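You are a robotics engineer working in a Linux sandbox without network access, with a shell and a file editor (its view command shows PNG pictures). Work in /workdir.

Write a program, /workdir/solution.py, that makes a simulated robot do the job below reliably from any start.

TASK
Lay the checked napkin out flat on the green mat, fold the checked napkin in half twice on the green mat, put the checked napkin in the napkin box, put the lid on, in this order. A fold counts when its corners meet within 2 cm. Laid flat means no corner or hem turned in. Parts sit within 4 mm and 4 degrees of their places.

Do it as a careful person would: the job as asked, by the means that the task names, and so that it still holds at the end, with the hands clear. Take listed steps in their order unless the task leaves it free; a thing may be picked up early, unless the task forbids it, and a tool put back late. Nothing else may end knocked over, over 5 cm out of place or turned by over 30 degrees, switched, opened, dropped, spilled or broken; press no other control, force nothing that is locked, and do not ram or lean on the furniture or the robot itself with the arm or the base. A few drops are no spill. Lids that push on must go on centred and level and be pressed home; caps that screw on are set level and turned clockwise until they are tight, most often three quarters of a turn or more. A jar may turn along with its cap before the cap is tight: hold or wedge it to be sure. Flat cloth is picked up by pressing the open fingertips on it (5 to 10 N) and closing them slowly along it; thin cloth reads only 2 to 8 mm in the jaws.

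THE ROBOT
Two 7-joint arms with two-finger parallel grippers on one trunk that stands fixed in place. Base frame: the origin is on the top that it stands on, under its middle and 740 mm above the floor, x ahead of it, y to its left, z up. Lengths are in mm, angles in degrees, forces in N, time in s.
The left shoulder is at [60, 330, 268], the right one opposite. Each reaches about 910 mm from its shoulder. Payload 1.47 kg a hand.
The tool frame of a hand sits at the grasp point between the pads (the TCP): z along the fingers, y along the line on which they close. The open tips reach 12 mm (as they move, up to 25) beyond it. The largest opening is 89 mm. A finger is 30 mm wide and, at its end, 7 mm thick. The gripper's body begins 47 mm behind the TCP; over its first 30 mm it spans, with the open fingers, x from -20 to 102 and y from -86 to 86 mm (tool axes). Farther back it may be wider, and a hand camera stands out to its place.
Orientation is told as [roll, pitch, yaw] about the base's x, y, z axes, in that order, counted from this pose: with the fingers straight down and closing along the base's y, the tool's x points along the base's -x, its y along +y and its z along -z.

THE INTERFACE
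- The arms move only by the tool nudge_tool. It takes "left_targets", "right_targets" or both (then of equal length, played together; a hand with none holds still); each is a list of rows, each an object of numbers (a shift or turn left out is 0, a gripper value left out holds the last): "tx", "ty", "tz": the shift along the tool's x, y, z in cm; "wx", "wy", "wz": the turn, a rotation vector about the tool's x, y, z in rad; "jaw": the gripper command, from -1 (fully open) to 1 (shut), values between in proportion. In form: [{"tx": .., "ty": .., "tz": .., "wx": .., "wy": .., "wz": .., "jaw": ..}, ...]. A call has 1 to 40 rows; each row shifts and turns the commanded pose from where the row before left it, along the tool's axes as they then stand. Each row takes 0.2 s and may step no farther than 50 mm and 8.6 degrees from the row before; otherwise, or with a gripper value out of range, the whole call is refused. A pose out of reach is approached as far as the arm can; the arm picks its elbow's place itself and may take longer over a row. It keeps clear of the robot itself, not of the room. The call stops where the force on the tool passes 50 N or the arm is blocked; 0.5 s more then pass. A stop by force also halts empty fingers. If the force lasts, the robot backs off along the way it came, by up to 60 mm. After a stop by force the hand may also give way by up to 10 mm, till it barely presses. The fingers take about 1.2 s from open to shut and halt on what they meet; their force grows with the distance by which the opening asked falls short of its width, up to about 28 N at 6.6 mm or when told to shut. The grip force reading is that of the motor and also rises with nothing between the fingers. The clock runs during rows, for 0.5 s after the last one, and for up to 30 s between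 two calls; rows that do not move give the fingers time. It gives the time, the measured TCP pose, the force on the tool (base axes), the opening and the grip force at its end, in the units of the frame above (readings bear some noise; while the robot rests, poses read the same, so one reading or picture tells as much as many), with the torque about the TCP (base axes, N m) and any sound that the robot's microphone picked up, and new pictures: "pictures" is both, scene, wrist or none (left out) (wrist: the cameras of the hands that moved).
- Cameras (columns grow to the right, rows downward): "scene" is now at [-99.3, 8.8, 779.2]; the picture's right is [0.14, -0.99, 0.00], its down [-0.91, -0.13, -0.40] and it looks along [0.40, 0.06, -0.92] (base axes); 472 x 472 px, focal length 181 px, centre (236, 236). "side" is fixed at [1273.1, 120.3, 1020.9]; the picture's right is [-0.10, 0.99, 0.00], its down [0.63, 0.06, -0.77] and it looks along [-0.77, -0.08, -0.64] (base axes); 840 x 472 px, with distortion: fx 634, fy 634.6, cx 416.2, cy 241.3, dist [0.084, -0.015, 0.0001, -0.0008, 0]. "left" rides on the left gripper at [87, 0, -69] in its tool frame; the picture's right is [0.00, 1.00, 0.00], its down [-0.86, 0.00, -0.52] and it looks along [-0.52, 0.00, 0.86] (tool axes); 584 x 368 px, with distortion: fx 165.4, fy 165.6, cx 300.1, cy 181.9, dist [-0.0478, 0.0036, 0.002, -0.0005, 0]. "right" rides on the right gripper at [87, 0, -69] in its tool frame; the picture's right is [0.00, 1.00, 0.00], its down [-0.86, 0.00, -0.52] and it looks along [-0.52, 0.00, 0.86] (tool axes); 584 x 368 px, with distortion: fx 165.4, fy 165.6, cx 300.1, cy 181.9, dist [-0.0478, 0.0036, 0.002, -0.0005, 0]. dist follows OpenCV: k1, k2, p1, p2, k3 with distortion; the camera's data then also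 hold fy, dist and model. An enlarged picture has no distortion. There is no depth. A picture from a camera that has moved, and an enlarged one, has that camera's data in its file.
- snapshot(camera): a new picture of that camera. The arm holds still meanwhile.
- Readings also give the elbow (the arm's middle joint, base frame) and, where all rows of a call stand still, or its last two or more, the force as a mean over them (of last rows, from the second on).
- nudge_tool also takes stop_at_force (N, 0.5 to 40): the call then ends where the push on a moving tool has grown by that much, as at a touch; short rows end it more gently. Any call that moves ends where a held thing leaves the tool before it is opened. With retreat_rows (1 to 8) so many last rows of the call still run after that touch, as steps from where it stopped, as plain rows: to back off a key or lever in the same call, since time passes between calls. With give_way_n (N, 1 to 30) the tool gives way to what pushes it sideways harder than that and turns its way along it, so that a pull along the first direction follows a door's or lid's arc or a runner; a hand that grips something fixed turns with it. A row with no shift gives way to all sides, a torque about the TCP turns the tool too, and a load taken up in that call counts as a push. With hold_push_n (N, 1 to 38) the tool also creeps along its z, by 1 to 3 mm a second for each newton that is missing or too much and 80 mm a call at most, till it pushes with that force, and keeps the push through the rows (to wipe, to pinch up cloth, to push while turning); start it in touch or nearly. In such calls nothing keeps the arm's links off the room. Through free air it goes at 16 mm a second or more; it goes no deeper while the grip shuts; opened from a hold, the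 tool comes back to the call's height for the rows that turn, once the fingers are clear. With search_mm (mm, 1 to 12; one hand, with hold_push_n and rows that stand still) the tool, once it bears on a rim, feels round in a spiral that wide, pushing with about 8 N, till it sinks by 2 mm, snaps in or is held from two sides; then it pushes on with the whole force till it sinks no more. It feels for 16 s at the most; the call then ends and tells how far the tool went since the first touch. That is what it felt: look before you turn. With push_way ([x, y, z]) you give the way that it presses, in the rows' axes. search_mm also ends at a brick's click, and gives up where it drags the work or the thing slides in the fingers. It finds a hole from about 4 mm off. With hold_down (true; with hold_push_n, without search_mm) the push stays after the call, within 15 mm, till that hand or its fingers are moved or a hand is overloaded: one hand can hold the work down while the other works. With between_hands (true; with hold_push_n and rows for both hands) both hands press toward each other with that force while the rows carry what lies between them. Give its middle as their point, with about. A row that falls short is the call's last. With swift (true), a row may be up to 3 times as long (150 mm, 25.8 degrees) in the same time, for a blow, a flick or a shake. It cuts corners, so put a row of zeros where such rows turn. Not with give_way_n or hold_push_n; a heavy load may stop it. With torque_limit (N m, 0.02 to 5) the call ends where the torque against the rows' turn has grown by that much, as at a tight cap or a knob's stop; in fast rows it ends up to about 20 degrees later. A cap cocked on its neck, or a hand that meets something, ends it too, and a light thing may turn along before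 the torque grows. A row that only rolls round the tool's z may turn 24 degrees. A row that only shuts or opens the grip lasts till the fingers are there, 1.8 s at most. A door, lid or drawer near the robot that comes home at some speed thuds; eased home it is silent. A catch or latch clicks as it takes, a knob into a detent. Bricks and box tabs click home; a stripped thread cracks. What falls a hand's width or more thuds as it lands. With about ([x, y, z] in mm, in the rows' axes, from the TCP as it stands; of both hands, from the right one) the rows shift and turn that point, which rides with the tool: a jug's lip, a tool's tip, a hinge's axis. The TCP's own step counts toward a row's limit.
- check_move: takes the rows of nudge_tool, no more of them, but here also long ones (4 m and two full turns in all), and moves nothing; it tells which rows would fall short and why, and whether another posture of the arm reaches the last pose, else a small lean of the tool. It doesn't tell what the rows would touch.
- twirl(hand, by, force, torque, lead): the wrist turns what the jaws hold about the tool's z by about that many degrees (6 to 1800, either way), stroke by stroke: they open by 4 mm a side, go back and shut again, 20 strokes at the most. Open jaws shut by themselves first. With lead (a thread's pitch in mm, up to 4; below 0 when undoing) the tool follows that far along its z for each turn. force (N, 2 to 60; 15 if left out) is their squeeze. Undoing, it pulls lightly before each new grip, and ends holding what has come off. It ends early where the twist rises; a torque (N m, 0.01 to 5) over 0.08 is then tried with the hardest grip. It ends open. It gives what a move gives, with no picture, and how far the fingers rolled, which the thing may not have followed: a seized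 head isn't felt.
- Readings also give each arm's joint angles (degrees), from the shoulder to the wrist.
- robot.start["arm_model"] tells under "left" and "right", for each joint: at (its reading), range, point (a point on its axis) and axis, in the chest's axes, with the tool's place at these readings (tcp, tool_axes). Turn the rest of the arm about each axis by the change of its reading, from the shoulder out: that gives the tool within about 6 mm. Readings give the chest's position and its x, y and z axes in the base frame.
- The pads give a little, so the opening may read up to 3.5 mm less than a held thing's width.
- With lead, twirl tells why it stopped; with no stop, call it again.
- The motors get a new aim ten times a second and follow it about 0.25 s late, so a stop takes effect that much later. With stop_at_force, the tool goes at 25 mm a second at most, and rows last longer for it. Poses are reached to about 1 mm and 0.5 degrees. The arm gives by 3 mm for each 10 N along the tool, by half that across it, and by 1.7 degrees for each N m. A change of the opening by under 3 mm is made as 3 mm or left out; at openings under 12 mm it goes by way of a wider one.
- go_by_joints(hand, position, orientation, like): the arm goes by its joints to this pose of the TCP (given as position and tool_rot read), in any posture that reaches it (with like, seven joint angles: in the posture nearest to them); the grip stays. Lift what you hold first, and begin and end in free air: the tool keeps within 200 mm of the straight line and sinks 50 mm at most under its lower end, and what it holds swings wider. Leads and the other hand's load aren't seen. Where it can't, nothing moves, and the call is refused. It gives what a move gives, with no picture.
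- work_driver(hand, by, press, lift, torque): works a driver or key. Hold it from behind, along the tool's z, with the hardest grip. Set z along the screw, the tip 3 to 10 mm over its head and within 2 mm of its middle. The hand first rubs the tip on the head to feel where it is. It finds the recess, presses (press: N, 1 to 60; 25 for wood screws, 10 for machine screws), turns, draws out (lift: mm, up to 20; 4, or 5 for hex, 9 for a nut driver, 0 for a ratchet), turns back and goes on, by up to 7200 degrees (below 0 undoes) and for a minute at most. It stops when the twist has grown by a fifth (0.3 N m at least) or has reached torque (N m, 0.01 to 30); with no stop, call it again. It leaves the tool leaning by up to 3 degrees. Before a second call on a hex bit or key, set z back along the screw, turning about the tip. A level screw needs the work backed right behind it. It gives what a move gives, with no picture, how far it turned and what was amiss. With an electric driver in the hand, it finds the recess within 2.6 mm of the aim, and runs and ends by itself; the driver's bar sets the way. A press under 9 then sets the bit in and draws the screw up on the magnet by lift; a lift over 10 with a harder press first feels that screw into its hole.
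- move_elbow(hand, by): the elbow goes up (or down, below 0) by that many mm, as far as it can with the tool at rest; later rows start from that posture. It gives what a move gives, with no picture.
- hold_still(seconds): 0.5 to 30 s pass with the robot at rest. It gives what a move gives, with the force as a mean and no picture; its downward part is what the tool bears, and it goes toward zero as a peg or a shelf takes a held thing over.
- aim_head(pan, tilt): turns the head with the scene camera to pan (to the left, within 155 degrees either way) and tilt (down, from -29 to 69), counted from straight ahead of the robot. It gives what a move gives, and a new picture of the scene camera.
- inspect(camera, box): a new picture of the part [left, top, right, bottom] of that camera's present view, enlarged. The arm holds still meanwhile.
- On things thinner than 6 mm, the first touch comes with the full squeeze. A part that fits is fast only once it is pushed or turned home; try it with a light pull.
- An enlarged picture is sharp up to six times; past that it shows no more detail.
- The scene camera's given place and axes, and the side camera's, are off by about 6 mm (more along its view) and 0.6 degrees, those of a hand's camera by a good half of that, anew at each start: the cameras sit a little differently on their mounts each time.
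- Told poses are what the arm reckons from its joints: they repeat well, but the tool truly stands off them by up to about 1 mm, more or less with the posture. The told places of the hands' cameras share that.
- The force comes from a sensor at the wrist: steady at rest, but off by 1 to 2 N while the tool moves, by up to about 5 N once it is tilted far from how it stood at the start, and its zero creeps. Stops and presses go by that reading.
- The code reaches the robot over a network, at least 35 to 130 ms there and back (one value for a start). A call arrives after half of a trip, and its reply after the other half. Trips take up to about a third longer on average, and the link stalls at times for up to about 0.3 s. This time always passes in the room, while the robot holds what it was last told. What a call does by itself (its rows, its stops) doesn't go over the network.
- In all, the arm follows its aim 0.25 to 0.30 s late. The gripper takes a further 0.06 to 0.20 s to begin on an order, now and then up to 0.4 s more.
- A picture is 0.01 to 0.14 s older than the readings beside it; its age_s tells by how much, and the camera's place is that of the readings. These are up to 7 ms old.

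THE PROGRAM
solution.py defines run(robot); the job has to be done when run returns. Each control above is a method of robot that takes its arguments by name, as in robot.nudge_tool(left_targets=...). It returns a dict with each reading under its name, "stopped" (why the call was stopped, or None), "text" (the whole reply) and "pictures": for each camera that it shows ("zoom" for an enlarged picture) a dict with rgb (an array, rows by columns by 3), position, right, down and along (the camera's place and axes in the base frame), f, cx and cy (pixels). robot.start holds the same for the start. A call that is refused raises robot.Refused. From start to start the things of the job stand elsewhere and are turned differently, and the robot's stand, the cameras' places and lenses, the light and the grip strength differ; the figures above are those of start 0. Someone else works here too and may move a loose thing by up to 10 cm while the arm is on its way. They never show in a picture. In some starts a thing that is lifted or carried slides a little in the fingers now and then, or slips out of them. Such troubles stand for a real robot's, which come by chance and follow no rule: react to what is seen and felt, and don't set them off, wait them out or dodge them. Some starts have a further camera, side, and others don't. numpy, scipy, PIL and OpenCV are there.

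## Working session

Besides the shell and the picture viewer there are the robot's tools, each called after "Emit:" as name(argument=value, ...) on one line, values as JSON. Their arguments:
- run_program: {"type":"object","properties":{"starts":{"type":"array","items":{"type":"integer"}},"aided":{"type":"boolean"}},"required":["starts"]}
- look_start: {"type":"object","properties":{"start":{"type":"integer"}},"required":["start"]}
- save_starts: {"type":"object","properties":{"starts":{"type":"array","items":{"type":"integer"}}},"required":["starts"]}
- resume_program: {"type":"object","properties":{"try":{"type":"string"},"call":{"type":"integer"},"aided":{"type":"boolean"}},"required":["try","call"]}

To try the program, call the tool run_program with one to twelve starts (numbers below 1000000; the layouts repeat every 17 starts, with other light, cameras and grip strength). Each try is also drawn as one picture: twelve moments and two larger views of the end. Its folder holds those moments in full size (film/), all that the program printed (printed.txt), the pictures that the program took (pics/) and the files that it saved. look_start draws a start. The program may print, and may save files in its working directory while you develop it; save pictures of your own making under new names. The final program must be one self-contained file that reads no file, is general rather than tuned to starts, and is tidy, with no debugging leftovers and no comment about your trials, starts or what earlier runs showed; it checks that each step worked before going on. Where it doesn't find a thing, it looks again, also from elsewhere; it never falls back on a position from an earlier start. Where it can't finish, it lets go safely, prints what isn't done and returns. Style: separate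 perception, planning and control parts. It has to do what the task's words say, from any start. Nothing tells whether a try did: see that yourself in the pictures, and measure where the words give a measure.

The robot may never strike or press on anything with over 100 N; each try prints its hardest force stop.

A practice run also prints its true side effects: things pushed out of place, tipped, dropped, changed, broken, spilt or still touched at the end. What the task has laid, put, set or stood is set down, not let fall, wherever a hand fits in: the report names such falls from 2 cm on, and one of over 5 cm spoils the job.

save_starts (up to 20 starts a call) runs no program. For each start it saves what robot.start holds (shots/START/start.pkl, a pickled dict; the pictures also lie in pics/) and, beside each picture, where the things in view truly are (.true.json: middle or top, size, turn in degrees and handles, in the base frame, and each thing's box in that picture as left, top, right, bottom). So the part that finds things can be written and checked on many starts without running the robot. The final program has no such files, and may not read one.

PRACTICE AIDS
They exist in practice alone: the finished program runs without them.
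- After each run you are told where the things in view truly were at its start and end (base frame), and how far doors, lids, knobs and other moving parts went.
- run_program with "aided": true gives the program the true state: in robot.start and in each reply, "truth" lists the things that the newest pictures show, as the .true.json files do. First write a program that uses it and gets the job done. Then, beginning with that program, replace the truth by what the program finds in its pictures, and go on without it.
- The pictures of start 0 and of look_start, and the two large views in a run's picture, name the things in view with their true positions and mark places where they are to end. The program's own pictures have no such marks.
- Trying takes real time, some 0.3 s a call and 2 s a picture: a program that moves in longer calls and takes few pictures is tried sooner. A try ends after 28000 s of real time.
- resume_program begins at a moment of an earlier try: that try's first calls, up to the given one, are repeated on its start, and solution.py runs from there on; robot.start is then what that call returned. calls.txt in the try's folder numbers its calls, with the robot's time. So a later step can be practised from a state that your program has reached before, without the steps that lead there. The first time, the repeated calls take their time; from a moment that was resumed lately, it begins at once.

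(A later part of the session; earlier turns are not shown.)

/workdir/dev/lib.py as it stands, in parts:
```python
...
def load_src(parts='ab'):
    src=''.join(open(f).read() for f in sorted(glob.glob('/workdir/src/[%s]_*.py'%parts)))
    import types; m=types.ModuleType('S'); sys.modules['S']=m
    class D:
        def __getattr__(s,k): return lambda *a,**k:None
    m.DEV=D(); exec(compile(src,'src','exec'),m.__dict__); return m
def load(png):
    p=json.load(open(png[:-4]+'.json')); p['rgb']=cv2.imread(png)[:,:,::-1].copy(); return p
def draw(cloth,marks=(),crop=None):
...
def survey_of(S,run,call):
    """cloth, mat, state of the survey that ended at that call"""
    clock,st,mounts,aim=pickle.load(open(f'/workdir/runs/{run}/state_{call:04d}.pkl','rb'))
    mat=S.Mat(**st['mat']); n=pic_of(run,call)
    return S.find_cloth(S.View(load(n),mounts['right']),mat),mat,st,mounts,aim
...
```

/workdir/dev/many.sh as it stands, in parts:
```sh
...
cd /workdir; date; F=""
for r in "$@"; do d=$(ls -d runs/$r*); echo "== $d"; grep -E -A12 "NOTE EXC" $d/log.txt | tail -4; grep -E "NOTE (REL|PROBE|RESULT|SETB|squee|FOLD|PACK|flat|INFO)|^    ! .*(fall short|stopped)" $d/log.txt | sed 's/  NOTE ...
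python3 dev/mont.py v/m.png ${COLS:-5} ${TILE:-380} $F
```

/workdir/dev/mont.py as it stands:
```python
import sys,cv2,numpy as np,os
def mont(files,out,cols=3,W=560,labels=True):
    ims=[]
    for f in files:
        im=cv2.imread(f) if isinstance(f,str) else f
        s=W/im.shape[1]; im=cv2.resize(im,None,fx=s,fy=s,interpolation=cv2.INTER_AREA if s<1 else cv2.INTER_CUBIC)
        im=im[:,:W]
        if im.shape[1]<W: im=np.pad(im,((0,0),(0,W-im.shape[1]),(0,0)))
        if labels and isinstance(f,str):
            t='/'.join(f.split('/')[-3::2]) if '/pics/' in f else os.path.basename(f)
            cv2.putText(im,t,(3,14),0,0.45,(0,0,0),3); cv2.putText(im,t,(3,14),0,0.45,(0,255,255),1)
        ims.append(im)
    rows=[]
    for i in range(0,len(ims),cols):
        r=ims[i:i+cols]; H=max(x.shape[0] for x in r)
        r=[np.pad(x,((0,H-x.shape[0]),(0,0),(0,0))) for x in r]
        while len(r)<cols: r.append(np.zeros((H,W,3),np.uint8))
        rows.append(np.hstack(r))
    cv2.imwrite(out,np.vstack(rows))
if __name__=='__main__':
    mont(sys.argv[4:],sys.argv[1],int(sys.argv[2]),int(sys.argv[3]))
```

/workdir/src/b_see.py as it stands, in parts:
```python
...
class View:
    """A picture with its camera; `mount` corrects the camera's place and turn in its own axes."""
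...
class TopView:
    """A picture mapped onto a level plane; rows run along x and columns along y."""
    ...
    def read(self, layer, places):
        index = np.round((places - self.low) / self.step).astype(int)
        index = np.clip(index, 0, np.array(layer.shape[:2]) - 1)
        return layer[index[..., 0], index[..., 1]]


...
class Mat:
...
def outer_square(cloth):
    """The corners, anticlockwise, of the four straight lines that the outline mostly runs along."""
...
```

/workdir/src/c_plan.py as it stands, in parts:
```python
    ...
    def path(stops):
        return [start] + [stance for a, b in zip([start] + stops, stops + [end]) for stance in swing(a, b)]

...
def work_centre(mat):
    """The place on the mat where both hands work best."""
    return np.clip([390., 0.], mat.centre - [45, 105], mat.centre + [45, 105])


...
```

```bash
cd /workdir && cat dev/lib.py && ls runs/079_start15/pics | head -40 | tr '\n' ' '; ls shots | head -30 | tr '\n' ' '; sed -n 40,124p src/b_see.py
```

```text
import sys,os,glob,json,pickle
import numpy as np,cv2
sys.path.insert(0,'/workdir/dev')
from mont import mont
np.set_printoptions(precision=1,suppress=True,linewidth=200)
def load_src(parts='ab'):
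    src=''.join(open(f).read() for f in sorted(glob.glob('/workdir/src/[%s]_*.py'%parts)))
    import types; m=types.ModuleType('S'); sys.modules['S']=m
    class D:
        def __getattr__(s,k): return lambda *a,**k:None
    m.DEV=D(); exec(compile(src,'src','exec'),m.__dict__); return m
def load(png):
    p=json.load(open(png[:-4]+'.json')); p['rgb']=cv2.imread(png)[:,:,::-1].copy(); return p
def draw(cloth,marks=(),crop=None):
    t=cloth.top; im=np.ascontiguousarray(np.clip(t.rgb,0,255).astype(np.uint8)[::-1,::-1,::-1]); H,W=im.shape[:2]
    px=lambda p:(int(round(W-1-(p[1]-t.low[1])/t.step)),int(round(H-1-(p[0]-t.low[0])/t.step)))
    for p in cloth.outline[::2]: cv2.circle(im,px(p),0,(255,0,255),-1)
    for c in cloth.corners:
        col=(0,0,255) if c.quality>0.4 else (255,0,0)
        cv2.circle(im,px(c.place),4,col,1); cv2.putText(im,'%d'%(c.quality*100),px(c.place-c.inward*22+[-6,14]),0,0.6,col,2)
    for p in marks: cv2.drawMarker(im,px(p),(0,0,0),cv2.MARKER_CROSS,14,2)
    return im

def survey_of(S,run,call):
    """cloth, mat, state of the survey that ended at that call"""
    clock,st,mounts,aim=pickle.load(open(f'/workdir/runs/{run}/state_{call:04d}.pkl','rb'))
    mat=S.Mat(**st['mat']); n=pic_of(run,call)
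    return S.find_cloth(S.View(load(n),mounts['right']),mat),mat,st,mounts,aim
def pic_of(run,call):
    L=[l for l in open(f'/workdir/runs/{run}/log.txt') if l.startswith('[') and l.split()[3].startswith('inspe')]
    k=[int(l.split()[0][1:]) for l in L].index(call)
    return sorted(glob.glob(f'/workdir/runs/{run}/pics/*_zoom.png'))[k]
000_left.json 000_left.png 000_right.json 000_right.png 000_scene.json 000_scene.png 000_side.json 000_side.png 003_scene.json 003_scene.png 005_scene.json 005_scene.png 007_scene.json 007_scene.png 009_left.json 009_left.png 010_zoom.json 010_zoom.png 013_left.json 013_left.png 014_zoom.json 014_zoom.png 016_left.json 016_left.png 017_zoom.json 017_zoom.png 020_left.json 020_left.png 021_zoom.json 021_zoom.png 023_left.json 023_left.png 024_zoom.json 024_zoom.png 027_right.json 027_right.png 028_zoom.json 028_zoom.png 030_right.json 030_right.png 0 1 10 11 12 13 14 15 16 2 3 4 5 6 7 8 9 

class TopView:
    """A picture mapped onto a level plane; rows run along x and columns along y."""

    def __init__(self, view, low, high, z=0., step=1.):
        self.low, self.step = np.asarray(low, float), step
        self.xy = np.stack(np.meshgrid(np.arange(low[0], high[0], step), np.arange(low[1], high[1], step),
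                                       indexing='ij'), -1)
        self.rgb = view.colours(view.project(at_height(self.xy, z)))
        self.seen = self.rgb.sum(-1) > 0

    def places(self, contour):
        return self.low + contour.reshape(-1, 2)[:, ::-1] * self.step

    def inside(self, polygon):
        pixels = np.round((polygon - self.low)[:, ::-1] / self.step).astype(np.int32)
        return cv2.fillPoly(np.zeros(self.seen.shape, np.uint8), [pixels], 1) > 0

    def read(self, layer, places):
        index = np.round((places - self.low) / self.step).astype(int)
        index = np.clip(index, 0, np.array(layer.shape[:2]) - 1)
        return layer[index[..., 0], index[..., 1]]


def greenness(rgb):
    return (rgb[..., 1] - rgb[..., 0]) / (rgb.sum(-1) + 20)


def blueness(rgb):
    return (rgb[..., 2] - np.maximum(rgb[..., 0], rgb[..., 1])) / (rgb.sum(-1) + 20)


def warmth(rgb):
    return (rgb[..., 0] - rgb[..., 2]) / (rgb.sum(-1) + 20)


def is_blue(rgb):
    return (blueness(rgb) > -0.005) & (warmth(rgb) < -0.06)


def is_green(rgb):
    return (greenness(rgb) > 0.05) & (blueness(rgb) < -0.015)


def tidy(mask, operation, size):
    kernel = cv2.getStructuringElement(cv2.MORPH_ELLIPSE, (size, size))
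    return cv2.morphologyEx(mask.astype(np.uint8), operation, kernel) > 0


def largest_contour(mask):
    contours = cv2.findContours(mask.astype(np.uint8), cv2.RETR_EXTERNAL, cv2.CHAIN_APPROX_NONE)[0]
    return max(contours, key=cv2.contourArea, default=None)


# ----- mat, box and lid ---------------------------------------------------------------

TABLE_LOW, TABLE_HIGH = (-30, -780), (840, 780)


@dataclass
class Mat:
    low: np.ndarray
    high: np.ndarray

    @property
    def centre(self):
        return (self.low + self.high) / 2

    def margin(self, points):
        """How far the outermost of the points lies inside the mat."""
        return float(min((points - self.low).min(), (self.high - points).min()))


def find_mat(view):
    top = TopView(view, TABLE_LOW, TABLE_HIGH, step=3.)
    green = tidy(is_green(cv2.GaussianBlur(top.rgb, (0, 0), 1)), cv2.MORPH_OPEN, 3)
    contour = largest_contour(tidy(green, cv2.MORPH_DILATE, 31))
    if contour is None:
        return None
    places = top.xy[green & top.inside(top.places(contour))]
    mat = Mat(np.percentile(places, 0.2, 0) - top.step, np.percentile(places, 99.8, 0) + top.step)
    return mat if min(mat.high - mat.low) > 380 else None
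```

```bash
cd /workdir && python3 - <<'E'
import sys; sys.path.insert(0,'dev')
from lib import *
S=load_src('abc'); ims=[]
for s in (15,0,7,4,10,3):
    run=f'079_start{s}'; f=sorted(glob.glob(f'runs/{run}/state_*.pkl'))[0]; clock,st,mounts,aim=pickle.load(open(f,'rb')); mat=S.Mat(**st['mat'])
    for p in sorted(glob.glob(f'runs/{run}/pics/*_right.png')):
        d=load(p)
        if abs(d['position'][2]-455)<25 and abs(d['position'][1]-S.work_centre(mat)[1])<10: break
    t=S.TopView(S.View(d,mounts['right']),(0,-700),(950,700),step=3.)
    ims.append(np.ascontiguousarray(t.rgb[::-1,::-1,::-1].astype(np.uint8))); print(s,p,mat)
cv2.imwrite('v/m.png',np.vstack([np.hstack(ims[:3]),np.hstack(ims[3:])]))
E
```

```text
15 runs/079_start15/pics/045_right.png Mat(low=array([ 237., -498.]), high=array([696.,  96.]))
0 runs/079_start0/pics/045_right.png Mat(low=array([  42., -399.]), high=array([489., 198.]))
7 runs/079_start7/pics/045_right.png Mat(low=array([ 189., -300.]), high=array([639., 297.]))
4 runs/079_start4/pics/043_right.png Mat(low=array([  39., -246.]), high=array([492., 354.]))
10 runs/079_start10/pics/045_right.png Mat(low=array([ 189., -399.]), high=array([639., 198.]))
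3 runs/079_start3/pics/044_right.png Mat(low=array([  90., -300.]), high=array([540., 300.]))
```

View /workdir/v/m.png

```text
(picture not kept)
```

```bash
cd /workdir && cat > dev/pz.py <<'E'
import sys,re,numpy as np,glob
rows=[]
for f in sorted(glob.glob('runs/079_*')+glob.glob('runs/071_*')+glob.glob('runs/039_*')):
    L=open(f+'/log.txt').read().split('\n'); C=None; cur=None
    for l in L:
        m=re.match(r'  TRUE napkin (\[\[.*\]\]) open',l)
        if m:
            C2=np.array(eval(m.group(1)),float)
            if cur and 'p' in cur and cur.get('moved'):
                for h in cur['p']: rows.append((f[5:],cur['flip'],h,*cur['p'][h],C2[cur['k'][h],2]))
                cur=None
            C=C2
        elif 'NOTE plan' in l: cur={'flip':'FLIP' in l} if ' hem ' in l else None
        elif cur is not None and 'hold_push_n' in l and 'p' not in cur:
            H={h:(np.array([float(x) for x in p.split()]),float(o)) for h,p,o in re.findall(r'([lr]):\[([^\]]*)\].*? o([\d.]+)',l)}
            if len(H)==2 and max(o for _,o in H.values())<10:
                k={h:int(np.linalg.norm(C[:,:2]-p[:2],axis=1).argmin()) for h,(p,o) in H.items()}
                a,b=C[k['l'],:2],C[k['r'],:2]; t=(b-a)/np.linalg.norm(b-a); n=np.array([-t[1],t[0]]); n*=np.sign((C[:,:2].mean(0)-a)@n)
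                cur['k']=k; cur['p']={h:((p[:2]-C[k[h],:2])@n,abs((p[:2]-C[k[h],:2])@t),o,C[k[h],2]) for h,(p,o) in H.items()}
        elif cur is not None and 'NOTE gap' in l: cur['moved']=True
for r in sorted([r for r in rows if not r[1]],key=lambda r:r[3]): print('%.0f/%.0f o%.1f z%.0f>%.0f'%r[3:],end=' | ')
print('\nFLIP')
for r in sorted([r for r in rows if r[1]],key=lambda r:r[3]): print('%.0f/%.0f o%.1f z%.0f>%.0f'%r[3:],end=' | ')
E
python3 dev/pz.py
```

```text
-15/12 o2.0 z1>1 | -14/12 o2.0 z1>1 | -12/2 o1.5 z1>1 | -10/1 o9.1 z1>1 | -9/23 o0.0 z1>1 | -8/11 o0.4 z1>8 | -6/2 o2.1 z1>1 | -4/11 o9.2 z1>1 | -2/19 o1.6 z8>2 | -1/12 o2.5 z1>5 | -1/7 o2.9 z14>15 | 4/5 o2.1 z13>18 | 4/7 o1.9 z8>11 | 5/2 o1.5 z1>7 | 7/11 o2.6 z15>7 | 7/15 o1.6 z13>10 | 7/15 o4.0 z2>1 | 7/14 o1.5 z13>10 | 7/15 o1.5 z1>13 | 7/6 o1.6 z22>12 | 8/7 o2.0 z21>17 | 8/11 o1.6 z1>2 | 8/17 o2.0 z6>11 | 8/6 o1.5 z1>1 | 8/12 o1.9 z19>20 | 9/18 o1.6 z7>7 | 9/12 o1.5 z3>13 | 9/15 o0.0 z6>11 | 9/10 o2.0 z12>7 | 9/13 o2.1 z1>1 | 9/14 o1.7 z1>5 | 9/13 o0.0 z1>1 | 9/13 o1.9 z3>1 | 9/14 o1.7 z1>4 | 9/9 o1.6 z4>6 | 9/13 o1.5 z5>9 | 10/17 o1.7 z4>11 | 10/17 o1.5 z2>6 | 10/13 o1.9 z3>1 | 10/13 o0.0 z1>1 | 10/16 o2.3 z1>1 | 10/14 o3.6 z6>5 | 10/12 o1.9 z7>11 | 10/13 o1.9 z8>10 | 10/12 o2.0 z1>1 | 10/19 o2.4 z1>1 | 10/9 o1.5 z2>1 | 10/15 o2.0 z1>8 | 10/6 o2.0 z1>2 | 11/13 o2.4 z1>1 | 11/16 o1.9 z2>1 | 11/10 o1.9 z4>3 | 11/14 o2.5 z1>1 | 11/12 o2.0 z1>1 | 11/15 o1.9 z14>10 | 11/14 o1.9 z1>1 | 11/17 o2.0 z1>1 | 11/13 o0.0 z1>1 | 11/10 o2.1 z8>1 | 11/10 o2.0 z1>1 | 11/18 o1.9 z1>1 | 11/22 o2.0 z5>1 | 11/14 o2.0 z1>1 | 11/19 o2.0 z1>1 | 11/15 o1.9 z1>1 | 11/12 o2.0 z1>1 | 12/16 o2.0 z1>1 | 12/12 o1.6 z1>1 | 12/31 o1.9 z1>2 | 12/11 o0.0 z2>1 | 12/13 o2.0 z1>1 | 12/13 o0.0 z1>1 | 12/13 o2.0 z1>1 | 12/13 o2.1 z1>1 | 12/17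 o2.0 z1>1 | 12/12 o2.5 z7>6 | 12/14 o2.0 z1>1 | 13/14 o2.0 z1>1 | 13/18 o2.1 z1>1 | 13/14 o0.0 z1>2 | 13/12 o2.1 z1>1 | 13/15 o1.9 z1>1 | 13/15 o2.0 z1>1 | 13/13 o0.0 z1>1 | 13/12 o1.9 z4>1 | 13/18 o2.0 z1>1 | 14/11 o1.5 z3>1 | 14/10 o2.1 z5>1 | 14/11 o2.1 z8>1 | 14/18 o2.0 z1>1 | 14/7 o2.4 z7>1 | 14/16 o2.0 z1>1 | 14/17 o2.5 z1>1 | 14/14 o1.6 z7>1 | 14/14 o0.0 z1>1 | 14/16 o2.6 z1>1 | 14/6 o2.4 z1>1 | 14/17 o2.0 z1>1 | 14/11 o2.5 z7>2 | 14/14 o3.2 z6>1 | 14/16 o2.3 z1>1 | 14/13 o1.6 z1>1 | 15/10 o0.0 z10>2 | 15/13 o0.0 z1>1 | 15/16 o0.0 z1>1 | 15/13 o0.0 z1>1 | 15/10 o1.6 z1>2 | 15/13 o2.0 z1>1 | 15/13 o1.2 z1>1 | 15/6 o2.0 z1>1 | 15/8 o1.6 z1>1 | 15/14 o1.9 z4>1 | 16/11 o1.5 z1>1 | 16/16 o5.2 z1>1 | 
FLIP
4/13 o1.7 z3>4 | 5/16 o1.5 z10>1 | 5/15 o2.1 z1>12 | 6/19 o1.5 z6>1 | 8/13 o1.9 z7>1 | 9/15 o2.1 z4>11 | 9/15 o1.9 z1>12 | 10/11 o1.6 z13>2 | 11/12 o1.5 z3>4 | 11/14 o1.7 z1>14 | 11/11 o1.9 z7>14 | 12/14 o0.0 z1>14 | 12/10 o6.1 z10>1 | 12/14 o1.6 z4>11 | 12/9 o1.9 z9>12 | 13/11 o2.4 z6>13 | 13/9 o1.9 z5>16 | 14/11 o2.3 z7>16 | 
```

```bash
cd /workdir && for s in 0 4 6 7 12 14 15 5 10; do echo "== $s"; grep -E "flat\?|NOTE spread|NOTE plan hem" runs/079_start$s/log.txt | sed 's/  NOTE //' | awk '/^plan/{print $1,$2,$3; n=0; next} /^flat/{n++; if(n<=2) print substr($0,7,90)}' | sed -n '/plan/,$p' | head -6; done; grep -n "FOLD 1" -B8 runs/079_start4/log.txt | cut -c1-160 | head -20; ls runs/079_start4/top_*
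```

```text
== 0
plan hem w308
[310.  303.  317.5 301.6] stray 4.7 short [0.7 5.8 0.7 1.8] skew 18.7 share 1.01
[307.2 306.2 317.8 299.2] stray 8.1 short [1.  5.8 0.4 0.8] skew 15.1 share 1.0
plan hem FLIP
== 4
plan hem w308
[309.4 284.7 314.3 323.4] stray 7.9 short [11.2  3.4  0.7  8.8] skew 20.5 share 1.0
[311.5 286.7 314.7 324.7] stray 12.9 short [ 2.1  8.   0.3 11.4] skew 28.6 share 1.01
plan hem FLIP
== 6
plan hem w308
[310.9 315.  313.6 318.1] stray 13.5 short [18.1  0.3  0.9  0.9] skew 2.5 share 1.04
[315.4 316.3 317.2 314.3] stray 5.7 short [2.  2.9 6.7 1.4] skew 10.6 share 1.06
== 7
plan hem w308
[314.1 313.2 310.3 315. ] stray 7.0 short [4.  1.7 7.4 5. ] skew 1.6 share 1.04
[315.1 312.6 314.2 316.3] stray 6.4 short [1.7 3.5 7.  2.9] skew 2.1 share 1.05
== 12
plan hem w308
[318.9 309.2 310.5 309.7] stray 8.0 short [1.1 2.6 1.3 5.3] skew 13.6 share 1.03
[317.5 315.7 312.  309.1] stray 5.2 short [1.3 2.4 0.3 7.9] skew 5.7 share 1.04
== 14
plan hem w308
[313.6 306.6 317.5 309.5] stray 4.4 short [5.6 0.9 6.3 4.9] skew 19.2 share 1.03
[313.6 322.6 311.4 310.2] stray 6.5 short [1.7 9.5 3.3 4. ] skew 19.5 share 1.05
plan hem FLIP
[316.7 316.1 313.9 318.9] stray 7.0 short [8.3 3.3 3.3 6.2] skew 20.1 share 1.06
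[317.8 315.5 316.9 320.6] stray 4.3 short [4.4 3.7 3.  2.6] skew 16.7 share 1.07
== 15
plan hem w308
[310.6 290.5 316.4 299.8] stray 6.1 short [4.1 6.5 1.2 3. ] skew 1.6 share 0.98
[309.9 284.9 316.3 313.5] stray 7.8 short [5.5 3.1 0.4 2.2] skew 9.1 share 0.99
plan hem FLIP
[309.2 316.2 315.9 321.5] stray 13.6 short [15.9  2.6 20.4  3.4] skew 10.6 share 1.05
[315.1 312.8 318.3 322.3] stray 5.4 short [6.1 0.1 0.5 5.1] skew 4.6 share 1.07
== 5
plan hem w308
[288.1 312.2 325.5 312.8] stray 12.1 short [14.4  5.7  6.4  5.8] skew 5.6 share 1.01
[315.6 322.9 312.2 299.6] stray 20.6 short [ 2.5  6.3  6.2 23.6] skew 6.4 share 1.02
plan hem FLIP
[319.5 313.6 301.9 304.1] stray 17.2 short [11.   8.2  0.6 22.9] skew 4.4 share 1.01
[321.1 316.5 304.4 309.8] stray 20.3 short [ 5.7  2.   1.  24.5] skew 3.5 share 1.03
== 10
plan hem w308
[318.1 308.2 308.4 310.1] stray 18.7 short [ 3.9 11.7 25.2  4. ] skew 20.1 share 1.01
[321.4 303.6 310.2 315.9] stray 19.8 short [ 2.3  6.9 24.9 12.4] skew 3.1 share 1.03
plan hem FLIP
324-[234 1396s c414.7] nudge 7  l:[ 167.8 -112.5   61.3] [ -0.1  -0.1 177.8] F[-0.5, -0.5, 0.6] M[0.07, -0.07, 0.0] o27.7 g0 j[41, -19, 88] r:[ 450.9 -123.8   6
325-[235 1405s c422.8] nudge 36  l:[301.2 479.3 261.1] [  0.   -0.1 179.7] F[-0.4, -0.7, 0.8] M[0.11, -0.06, 0.0] o88.9 g0 j[-15, -10, -22] r:[239.8  -0.4 370. 
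326-[236 1406s c422.8] snaps  {'camera': 'right'}
327-  TRUE napkin [[473, 53, 3], [476, 52, 3], [163, 66, 1], [163, 67, 11]] open 0.5 top 13.0 d [3, 313, 10, 310, 310, 313]
328-[237 1408s c422.8] inspe  {'camera': 'right', 'box': [136, 29, 417, 224]}
329-  NOTE REL end [[155, -160, 3], [157, 154, 1], [156, -157, 3], [158, 154, 11]]
330-  NOTE RESULT [3, 10, 310, 310, 313, 313] top 13.0
331-  NOTE STAGE folded once call 237
332:  NOTE FOLD 1 [171.  464.3 155.9 431.8] 75.2 [ 7.9  7.3  0.2 38.6]
runs/079_start4/top_01.png
runs/079_start4/top_02.png
runs/079_start4/top_03.png
runs/079_start4/top_04.png
runs/079_start4/top_05.png
runs/079_start4/top_06.png
runs/079_start4/top_07.png
runs/079_start4/top_08.png
runs/079_start4/top_09.png
runs/079_start4/top_10.png
runs/079_start4/top_11.png
runs/079_start4/top_12.png
runs/079_start4/top_13.png
```

```bash
cd /workdir && python3 - <<'E'
import sys; sys.path.insert(0,'dev')
from lib import *
S=load_src('abc')
c,mat,st,mo,aim=survey_of(S,'079_start4',237); a=draw(c,S.outer_square(c))
ims=[a]
for run in ('079_start0','079_start14'):
    f=sorted(glob.glob(f'runs/{run}/state_*.pkl'))
    call=[int(l.split()[-1]) for l in open(f'runs/{run}/log.txt') if 'STAGE flat' in l][0]
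    c,mat,st,mo,aim=survey_of(S,run,call); ims.append(draw(c,S.outer_square(c)))
h=min(i.shape[0] for i in ims); cv2.imwrite('v/m.png',cv2.resize(np.hstack([i[:h] for i in ims]),None,fx=.75,fy=.75))
E
```

```text
(no output)
```

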